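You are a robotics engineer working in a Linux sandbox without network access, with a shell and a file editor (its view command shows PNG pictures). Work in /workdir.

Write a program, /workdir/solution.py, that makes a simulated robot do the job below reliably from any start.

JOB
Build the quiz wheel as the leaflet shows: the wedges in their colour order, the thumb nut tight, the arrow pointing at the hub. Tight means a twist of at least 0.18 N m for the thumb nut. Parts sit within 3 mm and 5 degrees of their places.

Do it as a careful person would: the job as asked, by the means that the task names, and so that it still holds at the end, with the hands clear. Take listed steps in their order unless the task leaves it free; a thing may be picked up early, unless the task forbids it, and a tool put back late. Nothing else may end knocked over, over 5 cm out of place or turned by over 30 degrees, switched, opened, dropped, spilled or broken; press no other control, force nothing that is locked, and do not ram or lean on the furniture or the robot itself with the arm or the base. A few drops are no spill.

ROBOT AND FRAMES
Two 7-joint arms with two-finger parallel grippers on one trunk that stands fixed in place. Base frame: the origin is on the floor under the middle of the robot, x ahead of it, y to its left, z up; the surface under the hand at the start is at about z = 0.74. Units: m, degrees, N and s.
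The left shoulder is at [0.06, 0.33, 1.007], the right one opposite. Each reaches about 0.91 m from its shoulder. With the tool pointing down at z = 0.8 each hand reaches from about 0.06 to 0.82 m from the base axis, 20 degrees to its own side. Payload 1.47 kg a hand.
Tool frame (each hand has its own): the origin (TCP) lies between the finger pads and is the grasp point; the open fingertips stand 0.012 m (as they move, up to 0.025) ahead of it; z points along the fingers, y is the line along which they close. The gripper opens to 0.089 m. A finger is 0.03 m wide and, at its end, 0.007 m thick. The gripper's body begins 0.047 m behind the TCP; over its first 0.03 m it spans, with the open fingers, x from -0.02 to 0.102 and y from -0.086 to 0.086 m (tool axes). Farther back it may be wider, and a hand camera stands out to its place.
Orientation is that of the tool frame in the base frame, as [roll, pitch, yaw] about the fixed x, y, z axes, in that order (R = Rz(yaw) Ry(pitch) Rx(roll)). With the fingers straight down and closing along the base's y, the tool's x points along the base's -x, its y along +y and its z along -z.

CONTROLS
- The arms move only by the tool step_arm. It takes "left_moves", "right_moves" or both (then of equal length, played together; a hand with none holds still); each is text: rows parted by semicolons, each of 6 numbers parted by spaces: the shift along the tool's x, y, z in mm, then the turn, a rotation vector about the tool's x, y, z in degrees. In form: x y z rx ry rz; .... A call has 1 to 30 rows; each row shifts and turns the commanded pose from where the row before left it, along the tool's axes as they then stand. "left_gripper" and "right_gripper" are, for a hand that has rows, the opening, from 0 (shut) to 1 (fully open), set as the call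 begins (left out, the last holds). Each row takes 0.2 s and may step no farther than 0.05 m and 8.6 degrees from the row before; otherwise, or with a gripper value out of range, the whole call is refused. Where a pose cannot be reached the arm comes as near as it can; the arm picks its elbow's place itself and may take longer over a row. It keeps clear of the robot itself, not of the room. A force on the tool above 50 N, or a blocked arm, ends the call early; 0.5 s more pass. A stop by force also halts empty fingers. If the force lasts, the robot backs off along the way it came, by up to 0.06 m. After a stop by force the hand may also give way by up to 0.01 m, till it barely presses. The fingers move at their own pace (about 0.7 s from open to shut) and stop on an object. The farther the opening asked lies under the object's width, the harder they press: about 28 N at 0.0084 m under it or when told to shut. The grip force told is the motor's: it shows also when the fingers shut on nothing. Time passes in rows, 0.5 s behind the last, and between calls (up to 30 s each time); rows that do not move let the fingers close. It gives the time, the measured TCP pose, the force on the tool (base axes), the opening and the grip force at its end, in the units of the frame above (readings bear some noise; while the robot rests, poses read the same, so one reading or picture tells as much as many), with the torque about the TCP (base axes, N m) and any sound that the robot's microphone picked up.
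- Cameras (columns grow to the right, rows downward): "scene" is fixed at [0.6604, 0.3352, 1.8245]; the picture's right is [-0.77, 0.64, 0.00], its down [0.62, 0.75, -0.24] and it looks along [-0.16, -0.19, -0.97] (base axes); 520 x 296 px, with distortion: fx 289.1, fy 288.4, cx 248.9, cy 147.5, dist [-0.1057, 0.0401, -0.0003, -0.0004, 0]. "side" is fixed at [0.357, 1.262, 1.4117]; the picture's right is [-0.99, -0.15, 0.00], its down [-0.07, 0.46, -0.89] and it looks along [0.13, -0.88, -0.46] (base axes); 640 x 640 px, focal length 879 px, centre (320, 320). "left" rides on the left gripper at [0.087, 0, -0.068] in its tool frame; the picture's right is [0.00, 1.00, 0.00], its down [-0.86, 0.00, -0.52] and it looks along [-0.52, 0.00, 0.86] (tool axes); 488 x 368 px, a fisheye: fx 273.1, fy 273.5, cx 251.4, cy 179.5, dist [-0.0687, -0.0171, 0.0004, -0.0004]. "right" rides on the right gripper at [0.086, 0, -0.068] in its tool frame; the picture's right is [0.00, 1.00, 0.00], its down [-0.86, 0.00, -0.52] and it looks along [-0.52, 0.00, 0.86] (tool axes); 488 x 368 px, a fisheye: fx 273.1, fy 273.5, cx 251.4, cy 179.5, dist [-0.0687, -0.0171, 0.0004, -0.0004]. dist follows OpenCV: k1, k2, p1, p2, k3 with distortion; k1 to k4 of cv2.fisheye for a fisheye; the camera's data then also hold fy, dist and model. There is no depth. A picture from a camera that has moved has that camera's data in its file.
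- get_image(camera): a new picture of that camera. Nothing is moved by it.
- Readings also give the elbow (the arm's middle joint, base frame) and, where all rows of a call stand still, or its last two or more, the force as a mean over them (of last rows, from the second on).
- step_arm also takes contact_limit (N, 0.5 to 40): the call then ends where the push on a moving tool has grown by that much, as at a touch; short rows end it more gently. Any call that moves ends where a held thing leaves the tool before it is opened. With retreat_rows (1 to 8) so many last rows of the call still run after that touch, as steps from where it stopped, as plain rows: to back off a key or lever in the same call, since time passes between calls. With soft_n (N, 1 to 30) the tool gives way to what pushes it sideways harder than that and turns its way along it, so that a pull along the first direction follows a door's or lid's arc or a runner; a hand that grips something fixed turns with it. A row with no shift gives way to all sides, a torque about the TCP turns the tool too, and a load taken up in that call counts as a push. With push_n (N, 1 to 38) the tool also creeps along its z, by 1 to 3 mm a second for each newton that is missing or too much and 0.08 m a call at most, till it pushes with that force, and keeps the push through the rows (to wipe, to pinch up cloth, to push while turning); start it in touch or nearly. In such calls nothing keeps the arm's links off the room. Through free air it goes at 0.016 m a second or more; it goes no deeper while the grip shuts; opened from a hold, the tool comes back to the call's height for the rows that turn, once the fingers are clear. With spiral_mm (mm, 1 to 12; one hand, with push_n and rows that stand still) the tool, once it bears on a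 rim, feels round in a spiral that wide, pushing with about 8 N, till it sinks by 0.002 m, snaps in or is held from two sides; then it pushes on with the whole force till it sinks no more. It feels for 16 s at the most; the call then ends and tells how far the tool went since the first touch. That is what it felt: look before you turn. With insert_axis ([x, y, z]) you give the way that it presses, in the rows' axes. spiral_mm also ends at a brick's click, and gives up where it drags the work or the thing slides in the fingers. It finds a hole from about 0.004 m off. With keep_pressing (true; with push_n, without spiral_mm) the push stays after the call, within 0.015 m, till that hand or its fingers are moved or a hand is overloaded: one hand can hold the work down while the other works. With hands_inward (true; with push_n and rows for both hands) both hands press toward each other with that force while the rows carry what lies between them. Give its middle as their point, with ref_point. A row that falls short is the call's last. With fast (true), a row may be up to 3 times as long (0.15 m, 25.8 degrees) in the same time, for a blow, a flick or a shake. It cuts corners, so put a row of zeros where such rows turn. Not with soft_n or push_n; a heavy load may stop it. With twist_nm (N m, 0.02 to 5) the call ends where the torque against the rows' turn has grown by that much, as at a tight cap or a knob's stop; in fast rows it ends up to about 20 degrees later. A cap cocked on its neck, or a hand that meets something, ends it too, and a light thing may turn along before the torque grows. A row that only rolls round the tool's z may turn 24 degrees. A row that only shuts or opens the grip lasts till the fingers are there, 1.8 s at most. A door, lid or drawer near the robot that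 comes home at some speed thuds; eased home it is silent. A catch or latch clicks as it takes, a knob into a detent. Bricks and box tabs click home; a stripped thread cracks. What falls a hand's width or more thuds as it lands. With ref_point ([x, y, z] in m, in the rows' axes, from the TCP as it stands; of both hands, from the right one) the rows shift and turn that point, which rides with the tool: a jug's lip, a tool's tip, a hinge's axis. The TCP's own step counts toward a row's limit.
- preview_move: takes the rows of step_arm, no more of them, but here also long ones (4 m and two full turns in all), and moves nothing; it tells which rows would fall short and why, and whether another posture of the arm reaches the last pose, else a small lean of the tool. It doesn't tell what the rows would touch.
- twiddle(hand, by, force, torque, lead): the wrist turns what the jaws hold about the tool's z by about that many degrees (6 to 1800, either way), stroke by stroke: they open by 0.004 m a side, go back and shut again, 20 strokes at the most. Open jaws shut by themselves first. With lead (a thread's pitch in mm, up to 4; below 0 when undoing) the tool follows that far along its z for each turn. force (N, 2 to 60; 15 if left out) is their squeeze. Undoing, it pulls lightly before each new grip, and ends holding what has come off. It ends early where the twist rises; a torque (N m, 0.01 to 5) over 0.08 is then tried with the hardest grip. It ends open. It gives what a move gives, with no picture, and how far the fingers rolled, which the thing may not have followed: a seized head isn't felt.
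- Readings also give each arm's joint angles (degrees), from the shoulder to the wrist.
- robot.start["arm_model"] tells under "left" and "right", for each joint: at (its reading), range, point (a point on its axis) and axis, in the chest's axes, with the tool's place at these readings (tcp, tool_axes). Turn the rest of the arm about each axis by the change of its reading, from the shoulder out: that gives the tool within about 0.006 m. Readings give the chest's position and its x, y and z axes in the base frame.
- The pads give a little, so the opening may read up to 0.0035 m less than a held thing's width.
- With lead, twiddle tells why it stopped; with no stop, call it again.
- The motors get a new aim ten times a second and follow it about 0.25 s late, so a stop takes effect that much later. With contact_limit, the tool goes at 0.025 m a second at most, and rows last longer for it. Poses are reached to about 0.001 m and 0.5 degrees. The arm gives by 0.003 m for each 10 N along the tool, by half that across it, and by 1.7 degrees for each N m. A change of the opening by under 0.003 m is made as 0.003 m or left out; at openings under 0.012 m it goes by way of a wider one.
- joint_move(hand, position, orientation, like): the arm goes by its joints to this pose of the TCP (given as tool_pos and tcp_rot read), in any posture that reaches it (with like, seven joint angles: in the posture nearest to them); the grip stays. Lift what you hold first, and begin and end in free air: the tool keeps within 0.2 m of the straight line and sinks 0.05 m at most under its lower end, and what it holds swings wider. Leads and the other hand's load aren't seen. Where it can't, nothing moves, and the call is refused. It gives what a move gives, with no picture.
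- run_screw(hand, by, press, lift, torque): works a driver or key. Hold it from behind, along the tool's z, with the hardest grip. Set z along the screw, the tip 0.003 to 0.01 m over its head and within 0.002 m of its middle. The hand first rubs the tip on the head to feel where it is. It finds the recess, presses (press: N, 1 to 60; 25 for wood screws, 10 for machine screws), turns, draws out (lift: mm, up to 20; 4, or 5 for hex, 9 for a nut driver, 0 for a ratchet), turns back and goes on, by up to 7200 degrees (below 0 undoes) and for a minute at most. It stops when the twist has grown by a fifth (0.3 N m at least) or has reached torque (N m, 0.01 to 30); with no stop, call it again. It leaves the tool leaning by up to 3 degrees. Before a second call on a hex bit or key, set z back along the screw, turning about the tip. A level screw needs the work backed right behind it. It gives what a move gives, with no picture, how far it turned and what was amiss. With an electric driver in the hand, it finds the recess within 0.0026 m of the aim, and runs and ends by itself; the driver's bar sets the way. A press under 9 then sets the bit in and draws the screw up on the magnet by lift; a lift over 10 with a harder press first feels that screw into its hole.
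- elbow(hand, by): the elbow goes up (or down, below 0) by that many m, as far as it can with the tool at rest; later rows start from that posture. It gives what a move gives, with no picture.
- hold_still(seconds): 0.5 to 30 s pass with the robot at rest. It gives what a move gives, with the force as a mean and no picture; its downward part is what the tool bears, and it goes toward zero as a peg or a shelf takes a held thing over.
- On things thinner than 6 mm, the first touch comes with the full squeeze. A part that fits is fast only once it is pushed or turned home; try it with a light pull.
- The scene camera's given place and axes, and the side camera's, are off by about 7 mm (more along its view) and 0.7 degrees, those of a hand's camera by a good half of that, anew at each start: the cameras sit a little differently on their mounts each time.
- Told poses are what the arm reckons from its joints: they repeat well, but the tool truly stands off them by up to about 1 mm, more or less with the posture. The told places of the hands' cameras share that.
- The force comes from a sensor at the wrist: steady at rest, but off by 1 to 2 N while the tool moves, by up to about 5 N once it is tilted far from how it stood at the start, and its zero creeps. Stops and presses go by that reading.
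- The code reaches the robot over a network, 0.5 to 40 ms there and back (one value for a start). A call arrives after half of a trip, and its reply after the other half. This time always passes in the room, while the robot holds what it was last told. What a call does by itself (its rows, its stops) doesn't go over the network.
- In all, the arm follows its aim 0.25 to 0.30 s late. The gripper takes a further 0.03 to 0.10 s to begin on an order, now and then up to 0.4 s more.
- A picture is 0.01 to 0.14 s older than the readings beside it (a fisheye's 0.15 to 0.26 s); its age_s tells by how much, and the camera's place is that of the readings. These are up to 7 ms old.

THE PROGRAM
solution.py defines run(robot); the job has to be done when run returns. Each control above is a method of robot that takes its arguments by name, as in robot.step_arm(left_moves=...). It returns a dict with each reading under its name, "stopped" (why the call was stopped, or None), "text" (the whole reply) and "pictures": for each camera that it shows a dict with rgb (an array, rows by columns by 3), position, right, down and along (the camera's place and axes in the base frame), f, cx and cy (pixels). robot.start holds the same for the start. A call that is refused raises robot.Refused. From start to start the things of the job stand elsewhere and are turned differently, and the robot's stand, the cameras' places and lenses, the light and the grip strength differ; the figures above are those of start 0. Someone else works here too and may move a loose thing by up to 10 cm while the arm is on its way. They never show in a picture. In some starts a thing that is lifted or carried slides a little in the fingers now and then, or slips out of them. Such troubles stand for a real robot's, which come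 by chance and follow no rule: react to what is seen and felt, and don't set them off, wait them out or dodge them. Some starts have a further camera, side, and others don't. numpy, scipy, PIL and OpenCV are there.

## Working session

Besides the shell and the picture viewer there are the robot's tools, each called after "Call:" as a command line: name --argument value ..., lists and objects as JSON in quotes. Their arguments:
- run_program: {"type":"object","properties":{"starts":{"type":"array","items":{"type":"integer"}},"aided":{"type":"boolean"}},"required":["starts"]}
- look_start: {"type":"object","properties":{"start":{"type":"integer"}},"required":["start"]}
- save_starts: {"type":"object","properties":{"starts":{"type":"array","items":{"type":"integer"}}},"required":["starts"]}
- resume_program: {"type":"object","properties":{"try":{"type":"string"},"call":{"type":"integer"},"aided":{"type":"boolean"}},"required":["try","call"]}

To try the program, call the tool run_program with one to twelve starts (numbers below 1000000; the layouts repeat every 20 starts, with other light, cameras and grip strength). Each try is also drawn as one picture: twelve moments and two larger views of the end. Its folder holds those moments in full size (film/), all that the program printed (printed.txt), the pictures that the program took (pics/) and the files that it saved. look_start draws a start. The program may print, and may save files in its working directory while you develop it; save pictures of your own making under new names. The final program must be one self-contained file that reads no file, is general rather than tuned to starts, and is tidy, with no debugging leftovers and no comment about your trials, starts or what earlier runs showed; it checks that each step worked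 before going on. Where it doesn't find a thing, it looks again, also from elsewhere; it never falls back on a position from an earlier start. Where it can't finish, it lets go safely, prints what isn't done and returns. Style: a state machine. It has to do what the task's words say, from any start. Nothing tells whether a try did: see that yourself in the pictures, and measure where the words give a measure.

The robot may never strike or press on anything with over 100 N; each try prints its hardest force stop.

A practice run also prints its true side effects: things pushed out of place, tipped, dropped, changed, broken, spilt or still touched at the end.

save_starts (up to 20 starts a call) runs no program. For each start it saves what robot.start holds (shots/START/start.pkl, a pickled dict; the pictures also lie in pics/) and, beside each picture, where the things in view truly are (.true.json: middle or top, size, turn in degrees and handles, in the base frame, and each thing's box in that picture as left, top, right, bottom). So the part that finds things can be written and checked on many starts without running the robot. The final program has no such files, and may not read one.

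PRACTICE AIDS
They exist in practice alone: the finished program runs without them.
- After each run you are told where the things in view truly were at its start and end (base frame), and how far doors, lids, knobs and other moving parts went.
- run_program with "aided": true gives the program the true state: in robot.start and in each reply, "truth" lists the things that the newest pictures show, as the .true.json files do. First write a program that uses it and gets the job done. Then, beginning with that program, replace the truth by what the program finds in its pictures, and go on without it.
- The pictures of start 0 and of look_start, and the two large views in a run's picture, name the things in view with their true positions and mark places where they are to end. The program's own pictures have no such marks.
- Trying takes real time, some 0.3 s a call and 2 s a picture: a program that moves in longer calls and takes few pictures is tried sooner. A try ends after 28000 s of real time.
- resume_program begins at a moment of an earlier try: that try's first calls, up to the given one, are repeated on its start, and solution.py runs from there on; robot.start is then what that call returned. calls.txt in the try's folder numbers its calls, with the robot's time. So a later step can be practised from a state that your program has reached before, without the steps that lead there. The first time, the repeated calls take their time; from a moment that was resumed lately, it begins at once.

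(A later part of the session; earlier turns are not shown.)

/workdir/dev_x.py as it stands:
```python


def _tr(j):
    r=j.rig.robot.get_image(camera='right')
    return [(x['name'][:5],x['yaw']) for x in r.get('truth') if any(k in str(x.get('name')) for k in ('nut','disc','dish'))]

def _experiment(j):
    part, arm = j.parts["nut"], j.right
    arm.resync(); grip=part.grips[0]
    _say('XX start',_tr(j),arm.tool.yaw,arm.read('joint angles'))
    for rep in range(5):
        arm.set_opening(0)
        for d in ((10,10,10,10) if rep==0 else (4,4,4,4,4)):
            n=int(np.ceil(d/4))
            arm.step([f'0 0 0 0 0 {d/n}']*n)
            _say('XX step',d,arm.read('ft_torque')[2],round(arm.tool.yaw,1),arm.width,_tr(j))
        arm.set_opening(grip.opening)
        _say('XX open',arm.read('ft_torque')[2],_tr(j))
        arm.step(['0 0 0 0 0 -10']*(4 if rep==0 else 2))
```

Call:
run_program --starts '[200,201,202,203,204,205,206,207,208,209]' --aided false

```text
start 200: the program ran to its end; ended at 1243 s after 632 calls; force stops 0; side effects: none; picture: runs/036_start200/film.png
truly, at the start (base frame, m): quiz wheel base middle [0.564, 0.042, 0.782], turned -88.0 degrees; bearing collar middle [0.557, -0.099, 0.758], turned -115.0 degrees; wheel dish middle [0.62, -0.242, 0.767], turned 89.0 degrees; blue wedge middle [0.657, 0.338, 0.761], turned -92.0 degrees; yellow wedge middle [0.685, 0.195, 0.761], turned 22.0 degrees; red wedge middle [0.462, 0.238, 0.761], turned -98.0 degrees; green wedge middle [0.462, 0.338, 0.761], turned -84.0 degrees; blue wedge middle [0.56, 0.338, 0.761], turned -99.0 degrees; yellow wedge middle [0.559, 0.238, 0.761], turned -93.0 degrees; red wedge middle [0.607, 0.499, 0.76], turned -64.0 degrees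; green wedge middle [0.453, 0.481, 0.761], turned 46.0 degrees; hub disc middle [0.621, -0.087, 0.756], turned -79.0 degrees; arrow pointer middle [0.431, -0.375, 0.755], turned -56.0 degrees; thumb nut middle [0.483, -0.322, 0.76], turned -40.0 degrees; wedge board middle [0.56, 0.338, 0.744], turned -90.0 degrees; wheel parts board middle [0.58, -0.241, 0.758], turned -91.0 degrees
truly, at the end (base frame, m): quiz wheel base middle [0.564, 0.042, 0.782], turned -88.0 degrees; bearing collar middle [0.549, 0.042, 0.768], turned -156.0 degrees; wheel dish middle [0.549, 0.042, 0.789], turned 111.0 degrees; blue wedge middle [0.491, 0.043, 0.792], turned 89.0 degrees; yellow wedge middle [0.588, 0.001, 0.792], turned -137.0 degrees; red wedge middle [0.547, -0.015, 0.792], turned 178.0 degrees; green wedge middle [0.506, 0.002, 0.792], turned 134.0 degrees; blue wedge middle [0.605, 0.041, 0.792], turned -92.0 degrees; yellow wedge middle [0.508, 0.083, 0.792], turned 44.0 degrees; red wedge middle [0.549, 0.099, 0.792], turned 0.0 degrees; green wedge middle [0.59, 0.083, 0.792], turned -45.0 degrees; hub disc middle [0.549, 0.042, 0.81], turned -38.0 degrees; arrow pointer middle [0.653, 0.045, 0.781], turned -88.0 degrees; thumb nut middle [0.549, 0.042, 0.822], turned -74.0 degrees; wedge board middle [0.56, 0.338, 0.744], turned -90.0 degrees; wheel parts board middle [0.58, -0.241, 0.758], turned -91.0 degrees
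Setback while trying to stand the arrow in its socket: the arrow has shifted in the fingers.
The wheel is built.

start 201: the program ran to its end; ended at 1355 s after 771 calls; force stops 0; side effects: none; picture: runs/036_start201/film.png
truly, at the start (base frame, m): quiz wheel base middle [0.458, 0.106, 0.782], turned -90.0 degrees; bearing collar middle [0.454, -0.03, 0.754], turned 118.0 degrees; wheel dish middle [0.488, -0.186, 0.767], turned 95.0 degrees; blue wedge middle [0.6, 0.402, 0.761], turned 28.0 degrees; yellow wedge middle [0.584, 0.269, 0.761], turned -17.0 degrees; red wedge middle [0.313, 0.294, 0.761], turned -10.0 degrees; green wedge middle [0.362, 0.388, 0.761], turned -84.0 degrees; blue wedge middle [0.46, 0.388, 0.761], turned -99.0 degrees; yellow wedge middle [0.427, 0.28, 0.761], turned 164.0 degrees; red wedge middle [0.506, 0.574, 0.757], turned 142.0 degrees; green wedge middle [0.314, 0.564, 0.753], turned -62.0 degrees; hub disc middle [0.347, -0.048, 0.756], turned 154.0 degrees; arrow pointer middle [0.312, -0.348, 0.753], turned -42.0 degrees; thumb nut middle [0.34, -0.196, 0.76], turned -110.0 degrees; wedge board middle [0.46, 0.388, 0.744], turned -90.0 degrees; wheel parts board middle [0.448, -0.19, 0.758], turned -85.0 degrees
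truly, at the end (base frame, m): quiz wheel base middle [0.458, 0.105, 0.782], turned -90.0 degrees; bearing collar middle [0.443, 0.106, 0.768], turned -109.0 degrees; wheel dish middle [0.442, 0.105, 0.789], turned 136.0 degrees; blue wedge middle [0.385, 0.108, 0.792], turned 88.0 degrees; yellow wedge middle [0.481, 0.063, 0.792], turned -138.0 degrees; red wedge middle [0.444, 0.163, 0.792], turned -1.0 degrees; green wedge middle [0.484, 0.145, 0.792], turned -47.0 degrees; blue wedge middle [0.499, 0.104, 0.792], turned -92.0 degrees; yellow wedge middle [0.403, 0.148, 0.792], turned 43.0 degrees; red wedge middle [0.44, 0.049, 0.792], turned 177.0 degrees; green wedge middle [0.4, 0.067, 0.792], turned 132.0 degrees; hub disc middle [0.443, 0.106, 0.81], turned 151.0 degrees; arrow pointer middle [0.547, 0.105, 0.781], turned -90.0 degrees; thumb nut middle [0.443, 0.105, 0.822], turned -154.0 degrees; wedge board middle [0.46, 0.388, 0.744], turned -90.0 degrees; wheel parts board middle [0.448, -0.19, 0.758], turned -85.0 degrees
The wheel is built.

start 202: the program ran to its end; ended at 1142 s after 615 calls; force stops 0; side effects: none; picture: runs/036_start202/film.png
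truly, at the start (base frame, m): quiz wheel base middle [0.529, -0.085, 0.782], turned -94.0 degrees; bearing collar middle [0.538, -0.241, 0.758], turned 85.0 degrees; wheel dish middle [0.543, -0.38, 0.767], turned 94.0 degrees; blue wedge middle [0.606, 0.178, 0.761], turned -93.0 degrees; yellow wedge middle [0.604, 0.078, 0.761], turned -92.0 degrees; red wedge middle [0.368, 0.085, 0.761], turned 91.0 degrees; green wedge middle [0.41, 0.182, 0.761], turned -85.0 degrees; blue wedge middle [0.508, 0.18, 0.761], turned -100.0 degrees; yellow wedge middle [0.506, 0.08, 0.761], turned -94.0 degrees; red wedge middle [0.511, 0.316, 0.761], turned 169.0 degrees; green wedge middle [0.4, 0.359, 0.753], turned -63.0 degrees; hub disc middle [0.383, -0.352, 0.756], turned 94.0 degrees; arrow pointer middle [0.406, -0.231, 0.749], turned 94.0 degrees; thumb nut middle [0.388, -0.422, 0.76], turned 94.0 degrees; wedge board middle [0.508, 0.18, 0.744], turned -91.0 degrees
truly, at the end (base frame, m): quiz wheel base middle [0.528, -0.085, 0.782], turned -94.0 degrees; bearing collar middle [0.513, -0.084, 0.768], turned 122.0 degrees; wheel dish middle [0.513, -0.084, 0.789], turned 131.0 degrees; blue wedge middle [0.569, -0.093, 0.792], turned -98.0 degrees; yellow wedge middle [0.546, -0.131, 0.792], turned -143.0 degrees; red wedge middle [0.52, -0.027, 0.792], turned -6.0 degrees; green wedge middle [0.558, -0.049, 0.792], turned -51.0 degrees; blue wedge middle [0.456, -0.076, 0.792], turned 82.0 degrees; yellow wedge middle [0.478, -0.038, 0.792], turned 38.0 degrees; red wedge middle [0.504, -0.142, 0.792], turned 172.0 degrees; green wedge middle [0.467, -0.118, 0.792], turned 127.0 degrees; hub disc middle [0.513, -0.084, 0.81], turned 170.0 degrees; arrow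 pointer middle [0.617, -0.091, 0.781], turned -94.0 degrees; thumb nut middle [0.513, -0.085, 0.822], turned 108.0 degrees; wheel parts board middle [0.503, -0.383, 0.758], turned -86.0 degrees; wedge board middle [0.508, 0.18, 0.744], turned -91.0 degrees
Setback while trying to stand the arrow in its socket: the arrow had to be moved before it can be gripped well.
The wheel is built.

start 203: the program ran to its end; ended at 1087 s after 598 calls; force stops 0; side effects: none; picture: runs/036_start203/film.png
truly, at the start (base frame, m): quiz wheel base middle [0.516, -0.058, 0.782], turned -91.0 degrees; bearing collar middle [0.509, -0.185, 0.754], turned -99.0 degrees; wheel dish middle [0.595, -0.348, 0.767], turned 87.0 degrees; blue wedge middle [0.657, 0.245, 0.761], turned -87.0 degrees; yellow wedge middle [0.666, 0.146, 0.761], turned -86.0 degrees; red wedge middle [0.446, 0.111, 0.761], turned 122.0 degrees; green wedge middle [0.462, 0.228, 0.761], turned -79.0 degrees; blue wedge middle [0.559, 0.237, 0.761], turned -94.0 degrees; yellow wedge middle [0.568, 0.137, 0.761], turned -88.0 degrees; red wedge middle [0.555, 0.41, 0.758], turned -149.0 degrees; green wedge middle [0.454, 0.374, 0.761], turned -165.0 degrees; hub disc middle [0.589, -0.205, 0.756], turned 70.0 degrees; arrow pointer middle [0.432, -0.436, 0.791], turned 177.0 degrees; thumb nut middle [0.457, -0.354, 0.76], turned -58.0 degrees; wheel parts board middle [0.555, -0.345, 0.758], turned -93.0 degrees; wedge board middle [0.56, 0.237, 0.744], turned -85.0 degrees
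truly, at the end (base frame, m): quiz wheel base middle [0.515, -0.058, 0.782], turned -91.0 degrees; bearing collar middle [0.5, -0.058, 0.768], turned 24.0 degrees; wheel dish middle [0.5, -0.058, 0.789], turned 124.0 degrees; blue wedge middle [0.556, -0.061, 0.792], turned -93.0 degrees; yellow wedge middle [0.538, -0.1, 0.792], turned -137.0 degrees; red wedge middle [0.503, -0.001, 0.792], turned -3.0 degrees; green wedge middle [0.542, -0.019, 0.792], turned -48.0 degrees; blue wedge middle [0.442, -0.054, 0.792], turned 88.0 degrees; yellow wedge middle [0.462, -0.015, 0.792], turned 43.0 degrees; red wedge middle [0.497, -0.115, 0.792], turned 178.0 degrees; green wedge middle [0.457, -0.096, 0.792], turned 133.0 degrees; hub disc middle [0.501, -0.058, 0.81], turned 133.0 degrees; arrow pointer middle [0.604, -0.059, 0.782], turned -90.0 degrees; thumb nut middle [0.5, -0.058, 0.822], turned -70.0 degrees; wheel parts board middle [0.555, -0.346, 0.758], turned -93.0 degrees; wedge board middle [0.56, 0.237, 0.744], turned -85.0 degrees
Setback while trying to lay the wedges in their colour order: the blue wedge slipped out of the fingers.
The wheel is built.

start 204: the program ran to its end; ended at 1119 s after 598 calls; force stops 0; side effects: none; picture: runs/036_start204/film.png
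truly, at the start (base frame, m): quiz wheel base middle [0.57, -0.005, 0.782], turned -87.0 degrees; bearing collar middle [0.531, -0.151, 0.758], turned -130.0 degrees; wheel dish middle [0.65, -0.292, 0.767], turned 90.0 degrees; blue wedge middle [0.733, 0.281, 0.761], turned -179.0 degrees; yellow wedge middle [0.712, 0.188, 0.761], turned -91.0 degrees; red wedge middle [0.501, 0.158, 0.761], turned 90.0 degrees; green wedge middle [0.517, 0.29, 0.761], turned -85.0 degrees; blue wedge middle [0.615, 0.289, 0.761], turned -100.0 degrees; yellow wedge middle [0.62, 0.151, 0.761], turned 171.0 degrees; red wedge middle [0.599, 0.463, 0.758], turned 173.0 degrees; green wedge middle [0.473, 0.413, 0.761], turned -7.0 degrees; hub disc middle [0.457, -0.248, 0.755], turned 40.0 degrees; arrow pointer middle [0.475, -0.431, 0.766], turned 125.0 degrees; thumb nut middle [0.479, -0.321, 0.761], turned 11.0 degrees; wheel parts board middle [0.61, -0.292, 0.758], turned -90.0 degrees; wedge board middle [0.616, 0.289, 0.744], turned -91.0 degrees
truly, at the end (base frame, m): quiz wheel base middle [0.57, -0.005, 0.782], turned -87.0 degrees; bearing collar middle [0.554, -0.005, 0.768], turned -88.0 degrees; wheel dish middle [0.554, -0.005, 0.789], turned 134.0 degrees; blue wedge middle [0.611, 0.0, 0.792], turned -86.0 degrees; yellow wedge middle [0.597, -0.043, 0.792], turned -131.0 degrees; red wedge middle [0.549, 0.053, 0.792], turned 4.0 degrees; green wedge middle [0.515, -0.047, 0.792], turned 138.0 degrees; blue wedge middle [0.496, -0.009, 0.792], turned 93.0 degrees; yellow wedge middle [0.51, 0.033, 0.792], turned 49.0 degrees; red wedge middle [0.556, -0.062, 0.792], turned -177.0 degrees; green wedge middle [0.591, 0.039, 0.792], turned -41.0 degrees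; hub disc middle [0.555, -0.006, 0.81], turned 41.0 degrees; arrow pointer middle [0.658, -0.001, 0.781], turned -87.0 degrees; thumb nut middle [0.555, -0.005, 0.822], turned 23.0 degrees; wheel parts board middle [0.61, -0.292, 0.758], turned -90.0 degrees; wedge board middle [0.616, 0.289, 0.744], turned -91.0 degrees
The wheel is built.

start 205: the program ran to its end; ended at 1091 s after 584 calls; force stops 0; side effects: none; picture: runs/036_start205/film.png
truly, at the start (base frame, m): quiz wheel base middle [0.477, -0.014, 0.782], turned -95.0 degrees; bearing collar middle [0.304, -0.186, 0.754], turned 162.0 degrees; wheel dish middle [0.503, -0.284, 0.767], turned 92.0 degrees; blue wedge middle [0.591, 0.281, 0.761], turned 60.0 degrees; yellow wedge middle [0.543, 0.183, 0.761], turned -92.0 degrees; red wedge middle [0.331, 0.151, 0.761], turned 22.0 degrees; green wedge middle [0.349, 0.287, 0.761], turned -85.0 degrees; blue wedge middle [0.472, 0.285, 0.761], turned 64.0 degrees; yellow wedge middle [0.445, 0.185, 0.761], turned -94.0 degrees; red wedge middle [0.468, 0.422, 0.761], turned 53.0 degrees; green wedge middle [0.321, 0.446, 0.76], turned -60.0 degrees; hub disc middle [0.344, -0.248, 0.756], turned 92.0 degrees; arrow pointer middle [0.282, -0.382, 0.746], turned -124.0 degrees; thumb nut middle [0.317, -0.323, 0.76], turned 90.0 degrees; wedge board middle [0.448, 0.285, 0.744], turned -91.0 degrees; wheel parts board middle [0.463, -0.285, 0.758], turned -88.0 degrees
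truly, at the end (base frame, m): quiz wheel base middle [0.477, -0.013, 0.782], turned -95.0 degrees; bearing collar middle [0.462, -0.012, 0.768], turned -176.0 degrees; wheel dish middle [0.461, -0.012, 0.789], turned 129.0 degrees; blue wedge middle [0.517, -0.02, 0.792], turned -97.0 degrees; yellow wedge middle [0.496, -0.058, 0.792], turned -142.0 degrees; red wedge middle [0.454, -0.068, 0.792], turned 173.0 degrees; green wedge middle [0.506, 0.024, 0.792], turned -51.0 degrees; blue wedge middle [0.404, -0.005, 0.792], turned 83.0 degrees; yellow wedge middle [0.425, 0.034, 0.792], turned 38.0 degrees; red wedge middle [0.468, 0.044, 0.792], turned -6.0 degrees; green wedge middle [0.416, -0.047, 0.792], turned 128.0 degrees; hub disc middle [0.462, -0.012, 0.81], turned 45.0 degrees; arrow pointer middle [0.565, -0.021, 0.781], turned -95.0 degrees; thumb nut middle [0.462, -0.012, 0.822], turned 85.0 degrees; wedge board middle [0.448, 0.285, 0.744], turned -91.0 degrees; wheel parts board middle [0.463, -0.285, 0.758], turned -88.0 degrees
The wheel is built.

start 206: the program ran to its end; ended at 1655 s after 1007 calls; force stops 0; side effects: none; picture: runs/036_start206/film.png
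truly, at the start (base frame, m): quiz wheel base middle [0.503, -0.003, 0.782], turned -93.0 degrees; bearing collar middle [0.4, -0.132, 0.753], turned 66.0 degrees; wheel dish middle [0.55, -0.292, 0.767], turned 90.0 degrees; blue wedge middle [0.6, 0.278, 0.761], turned -96.0 degrees; yellow wedge middle [0.593, 0.179, 0.761], turned -95.0 degrees; red wedge middle [0.357, 0.2, 0.761], turned 176.0 degrees; green wedge middle [0.405, 0.293, 0.761], turned -89.0 degrees; blue wedge middle [0.502, 0.286, 0.761], turned -104.0 degrees; yellow wedge middle [0.495, 0.186, 0.761], turned -97.0 degrees; red wedge middle [0.516, 0.424, 0.761], turned -133.0 degrees; green wedge middle [0.395, 0.433, 0.761], turned -150.0 degrees; hub disc middle [0.392, -0.252, 0.756], turned 90.0 degrees; arrow pointer middle [0.36, -0.453, 0.754], turned 69.0 degrees; thumb nut middle [0.392, -0.322, 0.76], turned 90.0 degrees; wheel parts board middle [0.51, -0.292, 0.758], turned -90.0 degrees; wedge board middle [0.503, 0.285, 0.744], turned -94.0 degrees
truly, at the end (base frame, m): quiz wheel base middle [0.563, 0.012, 0.782], turned -94.0 degrees; bearing collar middle [0.548, 0.013, 0.768], turned 11.0 degrees; wheel dish middle [0.548, 0.013, 0.789], turned 126.0 degrees; blue wedge middle [0.491, 0.022, 0.792], turned 83.0 degrees; yellow wedge middle [0.513, 0.059, 0.792], turned 38.0 degrees; red wedge middle [0.556, 0.069, 0.792], turned -7.0 degrees; green wedge middle [0.594, 0.047, 0.792], turned -51.0 degrees; blue wedge middle [0.502, 0.286, 0.761], turned -104.0 degrees; yellow wedge middle [0.495, 0.186, 0.761], turned -97.0 degrees; red wedge middle [0.539, -0.005, 0.813], turned -137.0 degrees; green wedge middle [0.508, -0.028, 0.792], turned 131.0 degrees;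 hub disc middle [0.392, -0.252, 0.756], turned 90.0 degrees; arrow pointer middle [0.36, -0.453, 0.754], turned 69.0 degrees; thumb nut middle [0.392, -0.322, 0.76], turned 90.0 degrees; wheel parts board middle [0.51, -0.292, 0.758], turned -90.0 degrees; wedge board middle [0.503, 0.286, 0.744], turned -94.0 degrees
Setback while trying to find the base and the parts: the views of the base do not agree.
Setback while trying to lay the wedges in their colour order: the red wedge slipped out of the fingers.
Setback while trying to lay the wedges in their colour order: the red wedge is nowhere in view.
Setback while trying to lay the wedges in their colour order: the red wedge is nowhere in view.
Setback while trying to lay the wedges in their colour order: the fingers missed the red wedge.
Setback while trying to lay the wedges in their colour order: the fingers missed the red wedge.
Setback while trying to lay the wedges in their colour order: the fingers missed the red wedge.
Setback while trying to lay the wedges in their colour order: the fingers missed the red wedge.
Setback while trying to lay the wedges in their colour order: the fingers missed the red wedge.
Setback while trying to lay the wedges in their colour order: the red wedge is nowhere in view.
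Not done: lay the wedges in their colour order; put the hub disc on; start the thumb nut on its thread; tighten the thumb nut; stand the arrow in its socket; check the finished wheel

start 207: the program ran to its end; ended at 1060 s after 571 calls; force stops 0; side effects: none; picture: runs/036_start207/film.png
truly, at the start (base frame, m): quiz wheel base middle [0.539, 0.005, 0.782], turned -87.0 degrees; bearing collar middle [0.398, -0.155, 0.754], turned -87.0 degrees; wheel dish middle [0.599, -0.281, 0.767], turned 92.0 degrees; blue wedge middle [0.652, 0.268, 0.761], turned -97.0 degrees; yellow wedge middle [0.667, 0.161, 0.761], turned -115.0 degrees; red wedge middle [0.447, 0.187, 0.761], turned -104.0 degrees; green wedge middle [0.457, 0.286, 0.761], turned -90.0 degrees; blue wedge middle [0.554, 0.277, 0.761], turned -105.0 degrees; yellow wedge middle [0.545, 0.177, 0.761], turned -98.0 degrees; red wedge middle [0.585, 0.389, 0.761], turned 143.0 degrees; green wedge middle [0.473, 0.479, 0.753], turned -165.0 degrees; hub disc middle [0.402, -0.233, 0.755], turned 131.0 degrees; arrow pointer middle [0.445, -0.384, 0.791], turned -178.0 degrees; thumb nut middle [0.416, -0.303, 0.76], turned -73.0 degrees; wedge board middle [0.555, 0.277, 0.744], turned -95.0 degrees; wheel parts board middle [0.559, -0.282, 0.758], turned -88.0 degrees
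truly, at the end (base frame, m): quiz wheel base middle [0.538, 0.005, 0.782], turned -87.0 degrees; bearing collar middle [0.523, 0.004, 0.768], turned -79.0 degrees; wheel dish middle [0.523, 0.004, 0.789], turned 136.0 degrees; blue wedge middle [0.579, 0.007, 0.792], turned -89.0 degrees; yellow wedge middle [0.563, -0.036, 0.792], turned -133.0 degrees; red wedge middle [0.523, -0.053, 0.792], turned -178.0 degrees; green wedge middle [0.483, -0.038, 0.792], turned 137.0 degrees; blue wedge middle [0.465, 0.002, 0.792], turned 92.0 degrees; yellow wedge middle [0.48, 0.043, 0.792], turned 48.0 degrees; red wedge middle [0.52, 0.062, 0.792], turned 3.0 degrees; green wedge middle [0.561, 0.048, 0.792], turned -43.0 degrees; hub disc middle [0.523, 0.005, 0.81], turned 140.0 degrees; arrow pointer middle [0.627, 0.009, 0.781], turned -87.0 degrees; thumb nut middle [0.523, 0.004, 0.822], turned -61.0 degrees; wheel parts board middle [0.559, -0.282, 0.758], turned -88.0 degrees; wedge board middle [0.555, 0.277, 0.744], turned -95.0 degrees
The wheel is built.

start 208: the program ran to its end; ended at 1119 s after 585 calls; force stops 0; side effects: none; picture: runs/036_start208/film.png
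truly, at the start (base frame, m): quiz wheel base middle [0.587, 0.067, 0.782], turned -87.0 degrees; bearing collar middle [0.569, -0.096, 0.758], turned 134.0 degrees; wheel dish middle [0.65, -0.242, 0.767], turned 90.0 degrees; blue wedge middle [0.707, 0.338, 0.761], turned -92.0 degrees; yellow wedge middle [0.707, 0.238, 0.761], turned -91.0 degrees; red wedge middle [0.456, 0.221, 0.76], turned 168.0 degrees; green wedge middle [0.512, 0.338, 0.761], turned -84.0 degrees; blue wedge middle [0.61, 0.338, 0.761], turned -99.0 degrees; yellow wedge middle [0.609, 0.238, 0.761], turned -93.0 degrees; red wedge middle [0.648, 0.463, 0.761], turned -138.0 degrees; green wedge middle [0.487, 0.531, 0.753], turned 164.0 degrees; hub disc middle [0.492, -0.202, 0.756], turned 90.0 degrees; arrow pointer middle [0.491, -0.081, 0.753], turned -58.0 degrees; thumb nut middle [0.492, -0.272, 0.76], turned 90.0 degrees; wedge board middle [0.61, 0.338, 0.744], turned -90.0 degrees; wheel parts board middle [0.61, -0.242, 0.758], turned -90.0 degrees
truly, at the end (base frame, m): quiz wheel base middle [0.587, 0.067, 0.782], turned -87.0 degrees; bearing collar middle [0.572, 0.066, 0.768], turned -162.0 degrees; wheel dish middle [0.572, 0.066, 0.789], turned 114.0 degrees; blue wedge middle [0.628, 0.067, 0.792], turned -88.0 degrees; yellow wedge middle [0.613, 0.027, 0.792], turned -134.0 degrees; red wedge middle [0.57, 0.123, 0.792], turned 2.0 degrees; green wedge middle [0.611, 0.108, 0.792], turned -43.0 degrees; blue wedge middle [0.515, 0.065, 0.792], turned 92.0 degrees; yellow wedge middle [0.531, 0.105, 0.792], turned 47.0 degrees; red wedge middle [0.573, 0.009, 0.792], turned -179.0 degrees; green wedge middle [0.532, 0.025, 0.792], turned 136.0 degrees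; hub disc middle [0.573, 0.067, 0.81], turned 94.0 degrees; arrow pointer middle [0.676, 0.071, 0.782], turned -87.0 degrees; thumb nut middle [0.572, 0.066, 0.822], turned 91.0 degrees; wedge board middle [0.61, 0.338, 0.744], turned -90.0 degrees; wheel parts board middle [0.61, -0.242, 0.758], turned -90.0 degrees
Setback while trying to lay the wedges in their colour order: the green wedge does not go into the dish.
The wheel is built.

start 209: the program ran to its end; ended at 1010 s after 549 calls; force stops 0; side effects: none; picture: runs/036_start209/film.png
truly, at the start (base frame, m): quiz wheel base middle [0.497, -0.065, 0.782], turned -93.0 degrees; bearing collar middle [0.418, -0.213, 0.758], turned 128.0 degrees; wheel dish middle [0.548, -0.349, 0.767], turned 92.0 degrees; blue wedge middle [0.622, 0.233, 0.761], turned -94.0 degrees; yellow wedge middle [0.618, 0.133, 0.761], turned -93.0 degrees; red wedge middle [0.374, 0.099, 0.761], turned -77.0 degrees; green wedge middle [0.426, 0.241, 0.761], turned -87.0 degrees; blue wedge middle [0.524, 0.237, 0.761], turned -102.0 degrees; yellow wedge middle [0.52, 0.137, 0.761], turned -95.0 degrees; red wedge middle [0.528, 0.337, 0.761], turned -92.0 degrees; green wedge middle [0.403, 0.342, 0.761], turned 107.0 degrees; hub disc middle [0.391, -0.282, 0.756], turned 155.0 degrees; arrow pointer middle [0.393, -0.45, 0.791], turned -178.0 degrees; thumb nut middle [0.369, -0.384, 0.76], turned 178.0 degrees; wedge board middle [0.525, 0.237, 0.744], turned -92.0 degrees; wheel parts board middle [0.508, -0.35, 0.758], turned -88.0 degrees
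truly, at the end (base frame, m): quiz wheel base middle [0.498, -0.065, 0.782], turned -93.0 degrees; bearing collar middle [0.483, -0.065, 0.768], turned 174.0 degrees; wheel dish middle [0.483, -0.065, 0.789], turned 130.0 degrees; blue wedge middle [0.426, -0.057, 0.792], turned 82.0 degrees; yellow wedge middle [0.517, -0.112, 0.792], turned -143.0 degrees; red wedge middle [0.474, -0.121, 0.792], turned 171.0 degrees; green wedge middle [0.529, -0.03, 0.792], turned -52.0 degrees; blue wedge middle [0.54, -0.074, 0.792], turned -98.0 degrees; yellow wedge middle [0.449, -0.019, 0.792], turned 38.0 degrees; red wedge middle [0.491, -0.008, 0.792], turned -7.0 degrees; green wedge middle [0.437, -0.099, 0.792], turned 127.0 degrees; hub disc middle [0.483, -0.064, 0.81], turned 112.0 degrees; arrow pointer middle [0.586, -0.069, 0.781], turned -93.0 degrees; thumb nut middle [0.483, -0.065, 0.822], turned 78.0 degrees; wheel parts board middle [0.508, -0.35, 0.758], turned -88.0 degrees; wedge board middle [0.525, 0.237, 0.744], turned -92.0 degrees
The wheel is built.
```

```bash
cd /workdir; ls runs/036_start206 runs/036_start206/film; ls runs/036_start206/pics | tail -3; ls runs/036_start206/pics | wc -l; grep -n "" runs/036_start206/calls.txt | tail -2
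```

```text
runs/036_start206:
calls.txt
film
film.png
pics
printed.txt
solution.py

runs/036_start206/film:
00_0s.png
01_52s.png
02_96s.png
03_168s.png
04_264s.png
05_374s.png
06_579s.png
07_754s.png
08_928s.png
09_1145s.png
10_1347s.png
11_1655s.png
996_left.png
999_left.json
999_left.png
490
1006:1006 1649.7 s get_image
1007:1007 1655.2 s step_arm
```

View /workdir/runs/036_start206/film.png

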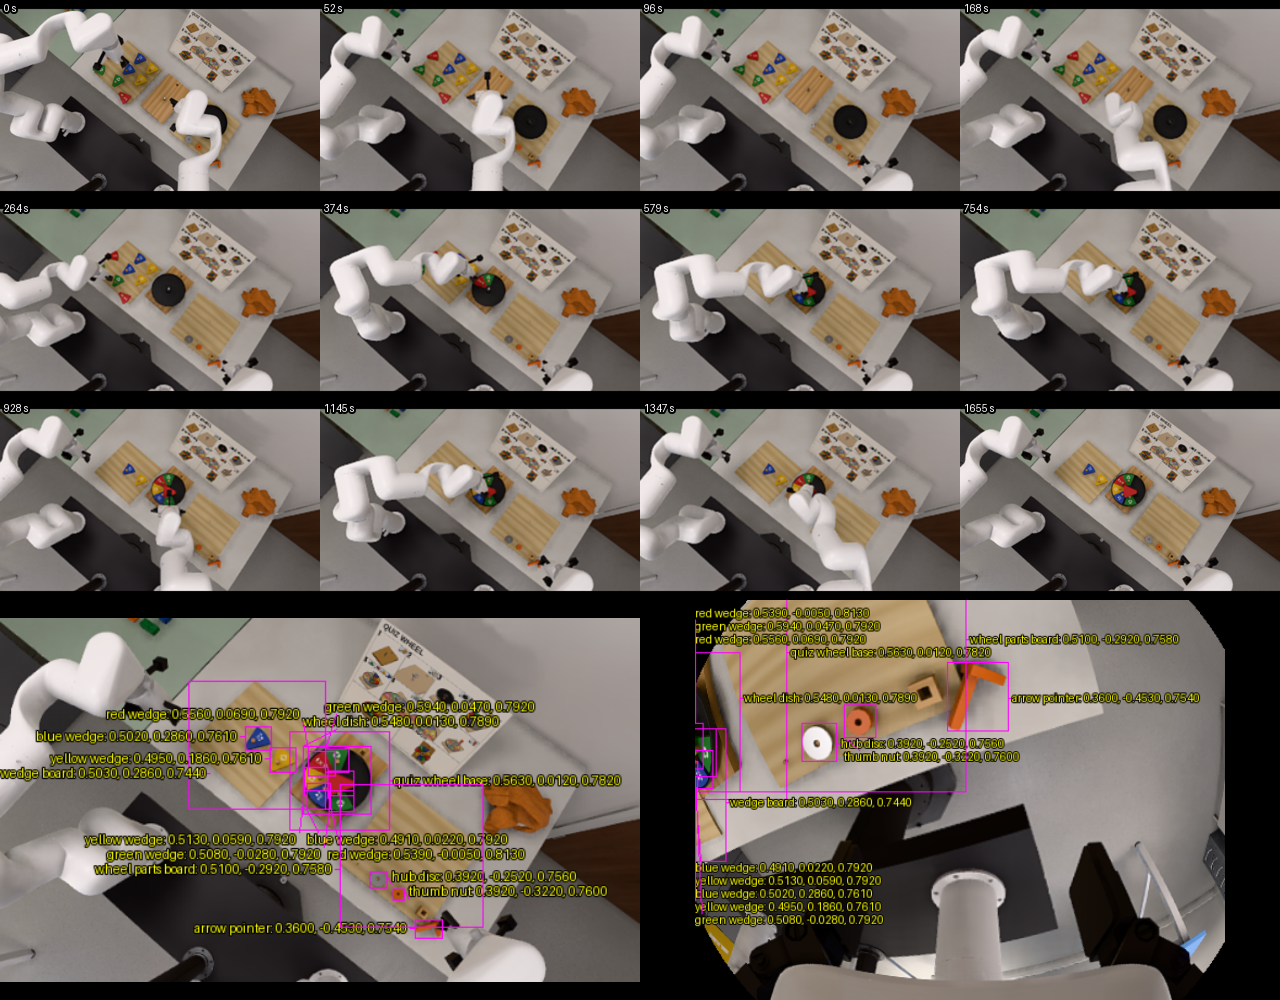

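```bash
cd /workdir && awk '$2>540 && $2<700 && $4=="get_image"' runs/036_start206/calls.txt | awk '{printf "%s(%s) ",$1,$2}'; echo; python3 - <<'EOF'
import glob,cv2,numpy as np,os
fs=sorted(glob.glob('/workdir/runs/036_start206/pics/*.png'),key=lambda f:int(os.path.basename(f).split('_')[0]))
calls={int(l.split()[0]):float(l.split()[1]) for l in open('/workdir/runs/036_start206/calls.txt') if l[0].isdigit()}
sel=[f for f in fs if 540<calls.get(int(os.path.basename(f).split('_')[0]),0)<680][:12]
ims=[]
for f in sel:
    im=cv2.imread(f)[:, 40:448]; im=cv2.resize(im,None,fx=.8,fy=.8); cv2.putText(im,os.path.basename(f),(5,15),0,.5,(0,255,255),1); ims.append(im)
while len(ims)%4: ims.append(ims[0]*0)
cv2.imwrite('/workdir/v/a.png',np.vstack([np.hstack(ims[i:i+4]) for i in range(0,len(ims),4)]))
EOF
```

```text
330(541.0) 334(546.3) 338(551.6) 343(556.0) 348(564.2) 357(579.3) 361(587.7) 364(590.2) 368(601.8) 371(604.4) 374(609.9) 377(612.4) 381(623.0) 384(625.3) 387(631.8) 390(634.2) 394(644.1) 397(646.6) 400(652.5) 403(655.9) 406(663.1) 409(665.5) 412(670.7) 415(673.0) 418(680.0) 421(682.7) 426(697.0) 429(699.4) 
```

View /workdir/v/a.png

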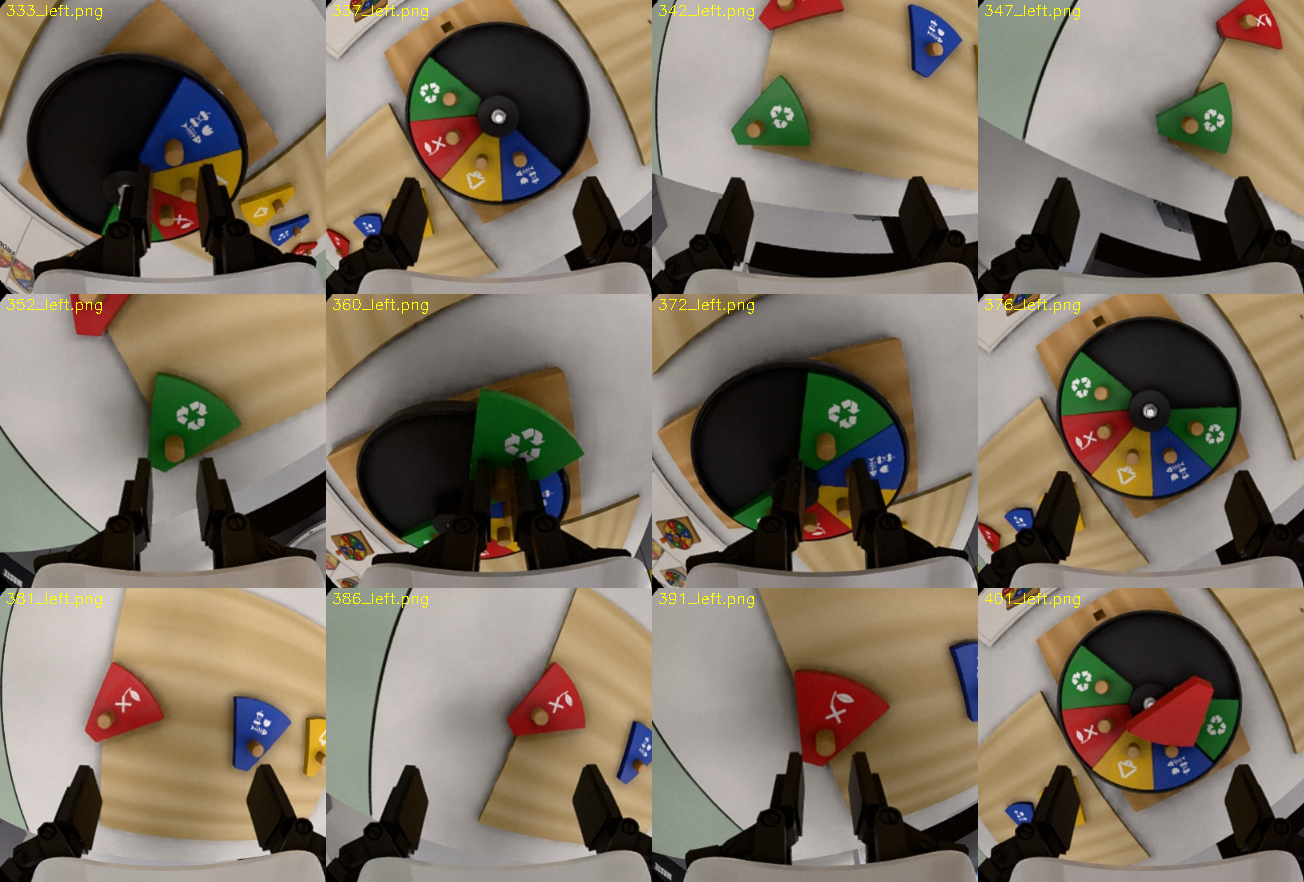

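```bash
cd /workdir; cp -r src src_036; cat src/d_fit.py | sed -n 3,208p; echo 'TRIES=3' > dev_x.py; ./build.sh dev_hook.py dev_run.py dev_x.py; grep -h "SETBACK [A-Z]* .*slipped out" runs/0[12]*/trace.txt runs/035*/trace.txt | awk '{print $4,$5}' | sort | uniq -c
```

```text
# ---------------------------------------------------------------- fitting shapes to pictures

# Hue, the hue's half width, and the saturations between which a colour fades in.
COLOURS = {"red": (358, 13, 0.35, 0.6), "yellow": (47, 8, 0.6, 0.8), "green": (130, 35, 0.25, 0.5),
           "blue": (224, 22, 0.3, 0.55), "wood": (36, 14, 0.1, 0.25),
           "reddish": (6, 24, 0.35, 0.6), "yellowish": (42, 15, 0.6, 0.8),
           "faint red": (358, 16, 0.2, 0.35), "faint yellow": (47, 11, 0.3, 0.45),
           "faint green": (130, 35, 0.15, 0.3), "faint blue": (224, 22, 0.2, 0.35)}


def ramp(value, low, high):
    return np.clip((value - low) / (high - low), 0, 1)


def colour_score(rgb, name):
    """From 0 to 1, how well each pixel shows the named colour."""
    hsv = cv2.cvtColor(cv2.GaussianBlur(rgb, (0, 0), 0.6), cv2.COLOR_RGB2HSV)
    hue, saturation, value = np.moveaxis(hsv, -1, 0)
    if name == "black":
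        score = ramp(value, 85, 55) * ramp(saturation * value, 28, 16)
    elif name == "pale":
        score = ramp(value, 35, 60) * ramp(saturation, 0.28, 0.16)
    elif name == "steel":
        score = np.maximum(ramp(value, 140, 110), ramp(saturation, 0.28, 0.16))
    elif name == "orange":
        score = (ramp(saturation * (1 - hue / 60), 0.33, 0.42) * ramp(hue, 9, 14)
                 * ramp(value, 15, 35))
    else:
        middle, spread, low, high = COLOURS[name]
        score = (ramp(np.abs(wrap(hue - middle)), spread + 3, spread - 3)
                 * ramp(saturation, low, high) * ramp(value, 15, 35))
    return score.astype(np.float32)


class Shape:
    """A part as prisms. Its colour helps to tell its edges from others: by "outline" only
    those against the background count, by "top" those of its top faces, by "all" both.
    The edges show so far inside the true ones as trim tells."""

    def __init__(self, prisms, colour, edges, caps=(), trim=0.0):
        self.prisms, self.colour, self.edges, self.caps, self.trim = prisms, colour, edges, caps, trim
        self.solids = [prism for prism in prisms if not prism.hole] + list(caps)
        self.cloud = np.vstack([part for solid in self.solids
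                                for part in (solid.corners, solid.points[~solid.upright])])

    @property
    def members(self):
        return [(self, Pose())]

    def using(self, edges, trim=0.0, colour=None):
        return Shape(self.prisms, colour or self.colour, edges, self.caps, trim)

    def entry(self, pose, eye, points):
        back = pose.inverse()
        return np.min([solid.entry(back(eye), back(points)) for solid in self.solids], 0)

    def corners(self, pose):
        return pose(np.vstack([solid.corners for solid in self.solids]))

    def contour(self, pose, view, others=()):
        """Visible edge points in the shape's own frame, with their pixels and outward normals."""
        eye = pose.inverse()(view.pose.p)
        found = []
        for prism in self.prisms:
            ahead = (prism.normals @ eye - prism.offsets)[prism.faces]
            facing = ahead > 0
            outline = facing.sum(1) == 1
            sight = np.linalg.norm(prism.points - eye, axis=1)
            side_pixels = view.focal[0] * prism.height * ahead[:, 0] / sight ** 2
            rim = prism.on_top & facing[:, 1]
            if prism.hole:
                keep = rim
            elif self.edges == "outline":
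                keep = outline
            else:
                keep = rim & ((side_pixels < 0.4) | (side_pixels > 4))
                if self.edges == "all":
                    keep |= outline & ~rim & (side_pixels > 0.4) | outline & prism.upright
            points, tangents = prism.points[keep], prism.tangents[keep]
            across = unit(np.cross(tangents, points - eye))
            side = np.where(outline[:, None], prism.bulge, prism.normals[prism.faces[:, 0]])
            if prism.hole:
                side = -prism.normals[prism.faces[:, 0]]
            across *= np.where((across * side[keep]).sum(1) < 0, -1, 1)[:, None]
            free = np.ones(len(points), bool)
            for solid in self.solids:
                if solid is not prism and not prism.hole:
                    limit = np.inf if self.edges == "outline" else 0.995
                    for shift in (-0.0012, 0.0012):
                        free &= solid.entry(eye, points + shift * across) >= limit
            found.append(np.c_[points - self.trim * across, tangents, across][free])
        found = np.vstack(found)
        world = pose(found[:, :3])
        if len(found):
            free = view.sees(world)
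            for shape, where in others:
                blends = self.edges == "outline" and shape.colour == self.colour
                free &= shape.entry(where, view.pose.p, world) >= (np.inf if blends else 0.995)
            found, world = found[free], world[free]
        pixels = view.project(world)
        tangent = view.project(world + 1e-4 * found[:, 3:6] @ pose.R.T) - pixels
        across = view.project(world + 1e-4 * found[:, 6:9] @ pose.R.T) - pixels
        normals = unit(tangent[:, ::-1] * [1, -1])
        normals *= np.sign((normals * across).sum(1))[:, None]
        return found[:, :3], pixels, normals


class Group:
    """Shapes at fixed places in one frame, to be fitted as a whole."""

    def __init__(self, members):
        self.members = members


def find_edges(view, shape, pixels, normals, reach):
    """Offset of the likeliest edge along each normal, in pixels, and how clear it is."""
    steps = np.arange(-reach - 3, reach + 3.1, 0.5)
    lines = pixels[:, None] + steps[None, :, None] * normals[:, None]
    aside = normals[:, None, ::-1] * [1, -1]
    profile = sum(view.sample("rgb", lines + k * aside) for k in (-1, 0, 1)) / 3
    slope = ndimage.gaussian_filter1d(profile, 1.4, axis=1, order=1) * 2
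    level = ndimage.gaussian_filter1d(profile.max(2), 3, axis=1)
    strength = np.linalg.norm(slope, axis=2) * np.sqrt(120 / (level + 20))
    colour = view.sample(shape.colour, lines)
    inside, outside = colour[:, 2:-10], colour[:, 10:-2]
    if shape.edges == "outline":
        gate = np.maximum(inside, colour[:, :-12]) * (1 - np.minimum(outside, colour[:, 12:]))
    else:
        gate = np.maximum(inside, 0.6 * (shape.edges == "all")) * (1 - 0.5 * outside)
    middle, before, after = strength[:, 6:-6], strength[:, 5:-7], strength[:, 7:-5]
    clearness = (middle >= before) * (middle > after) * gate * np.sqrt(middle)
    best = np.argmax(clearness * np.exp(-0.5 * (steps[6:-6] / reach) ** 2), 1)
    pick = np.arange(len(pixels)), best
    bend = np.minimum(before[pick] - 2 * middle[pick] + after[pick], -1e-6)
    offset = steps[6:-6][best] + np.clip(0.25 * (before[pick] - after[pick]) / bend, -0.25, 0.25)
    return offset, ramp(clearness[pick], 0.7, 2.0)


class Fit:
    """A fitted pose, and the share of the shape's visible edges that the pictures bear out."""

    def __init__(self, pose, support, count):
        self.pose, self.support, self.count = pose, support, count


def match_edges(shape, pose, views, reach, others):
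    matches, members = [], shape.members
    for view, (member, place) in itertools.product(views, members):
        around = [(other, pose @ where) for other, where in members if where is not place]
        points, pixels, normals = member.contour(pose @ place, view, around + list(others))
        if len(points):
            offset, weight = find_edges(view, member, pixels, normals, reach)
            matches.append((view, place(points), pixels + offset[:, None] * normals, normals, weight))
    return matches


def solve(residuals, weights, start, prior, spread, scale):
    """Robust Gauss-Newton steps on residuals(x), with x drawn toward prior by spread."""
    x = np.array(start, float)
    base = residuals(x)
    jacobian = np.stack([(residuals(x + 1e-6 * e) - base) / 1e-6 for e in np.eye(len(x))], 1)
    stiffness = 1 / np.asarray(spread, float) ** 2
    step = np.zeros(len(x))
    for _ in range(5):
        w = weights / (1 + ((base + jacobian @ step) / scale) ** 2) ** 2 / max(scale, 1) ** 2
        step = -np.linalg.solve(jacobian.T @ (w[:, None] * jacobian) + np.diag(stiffness),
                                jacobian.T @ (w * base) + stiffness * (x - prior))
    return x + step


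def fit_shape(shape, guess, views, spread, reaches=(8, 5, 3, 2, 2), others=(), axes=np.eye(3)):
    """Move a shape from guess till its edges meet those in the views. spread holds how far
    it may be off: metres along the three axes, then degrees about them."""
    spread = np.r_[spread[:3], np.radians(spread[3:]), 0.15]
    x = np.zeros(7)

    def placed(v):
        return guess.nudged(np.r_[axes @ v[:3], axes @ v[3:6]])

    for reach in reaches:
        matches = match_edges(shape, placed(x), views, reach, others)
        if not matches:
            return Fit(guess, 0.0, 0)

        def residuals(v):
            pose = placed(v)
            return np.concatenate([((view.project(pose(points)) - seen) * normals).sum(1) + v[6]
                                   for view, points, seen, normals, _ in matches])

        weights = np.concatenate([match[4] for match in matches])
        x = solve(residuals, weights, x, np.zeros(7), spread, reach / 2)
    near = weights * ramp(np.abs(residuals(x)), 1.4, 0.7)
    return Fit(placed(x), near.mean(), len(near))


def track(shape, guesses, view, spread, others=(), axes=np.eye(3)):
    """Fit a shape close to the first guess; where that fit is poor, try wide around them all."""
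    near = fit_shape(shape, guesses[0], [view], spread, (5, 3, 2, 2), others, axes)
    if near.support > 0.9:
        return near
    fits = [fit_shape(shape, guess, [view], 2.5 * np.array(spread), (18, 13, 9, 6, 4, 3, 2, 2), others, axes)
            for guess in guesses]
    far = max(fits, key=lambda fit: fit.support * (fit.count > 45))
    return far if far.count > 45 and far.support > max(0.7, near.support + 0.08) else near


2070 solution.py
      1 arrow slipped
      7 blue wedge
      1 disc slipped
      4 dish slipped
      3 green wedge
      1 nut slipped
      8 red wedge
      4 yellow wedge
```

Call:
run_program --starts '[206]' --aided true

```text
start 206: the program ran to its end; ended at 694 s after 424 calls; force stops 0; side effects: none; picture: runs/037_start206/film.png
truly, at the start (base frame, m): quiz wheel base middle [0.503, -0.003, 0.782], turned -93.0 degrees; bearing collar middle [0.4, -0.132, 0.753], turned 66.0 degrees; wheel dish middle [0.55, -0.292, 0.767], turned 90.0 degrees; blue wedge middle [0.6, 0.278, 0.761], turned -96.0 degrees; yellow wedge middle [0.593, 0.179, 0.761], turned -95.0 degrees; red wedge middle [0.357, 0.2, 0.761], turned 176.0 degrees; green wedge middle [0.405, 0.293, 0.761], turned -89.0 degrees; blue wedge middle [0.502, 0.286, 0.761], turned -104.0 degrees; yellow wedge middle [0.495, 0.186, 0.761], turned -97.0 degrees; red wedge middle [0.516, 0.424, 0.761], turned -133.0 degrees; green wedge middle [0.395, 0.433, 0.761], turned -150.0 degrees; hub disc middle [0.392, -0.252, 0.756], turned 90.0 degrees; arrow pointer middle [0.36, -0.453, 0.754], turned 69.0 degrees; thumb nut middle [0.392, -0.322, 0.76], turned 90.0 degrees; wheel parts board middle [0.51, -0.292, 0.758], turned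 -90.0 degrees; wedge board middle [0.503, 0.285, 0.744], turned -94.0 degrees
truly, at the end (base frame, m): quiz wheel base middle [0.503, -0.003, 0.782], turned -93.0 degrees; bearing collar middle [0.488, -0.002, 0.768], turned -157.0 degrees; wheel dish middle [0.488, -0.003, 0.789], turned 128.0 degrees; blue wedge middle [0.6, 0.278, 0.761], turned -96.0 degrees; yellow wedge middle [0.452, 0.042, 0.792], turned 40.0 degrees; red wedge middle [0.494, 0.055, 0.792], turned -4.0 degrees; green wedge middle [0.445, -0.039, 0.792], turned 130.0 degrees; blue wedge middle [0.431, 0.004, 0.792], turned 85.0 degrees; yellow wedge middle [0.445, 0.266, 0.759], turned 85.0 degrees; red wedge middle [0.484, -0.059, 0.792], turned 174.0 degrees; green wedge middle [0.532, 0.035, 0.792], turned -49.0 degrees; hub disc middle [0.392, -0.252, 0.756], turned 90.0 degrees; arrow pointer middle [0.36, -0.453, 0.754], turned 69.0 degrees; thumb nut middle [0.392, -0.322, 0.76], turned 90.0 degrees; wheel parts board middle [0.51, -0.292, 0.758], turned -90.0 degrees; wedge board middle [0.503, 0.285, 0.744], turned -94.0 degrees
Setback while trying to lay the wedges in their colour order: the yellow wedge slipped out of the fingers.
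Setback while trying to lay the wedges in their colour order: the fingers missed the yellow wedge.
Setback while trying to lay the wedges in their colour order: the fingers missed the yellow wedge.
Not done: lay the wedges in their colour order; put the hub disc on; start the thumb nut on its thread; tighten the thumb nut; stand the arrow in its socket; check the finished wheel
```

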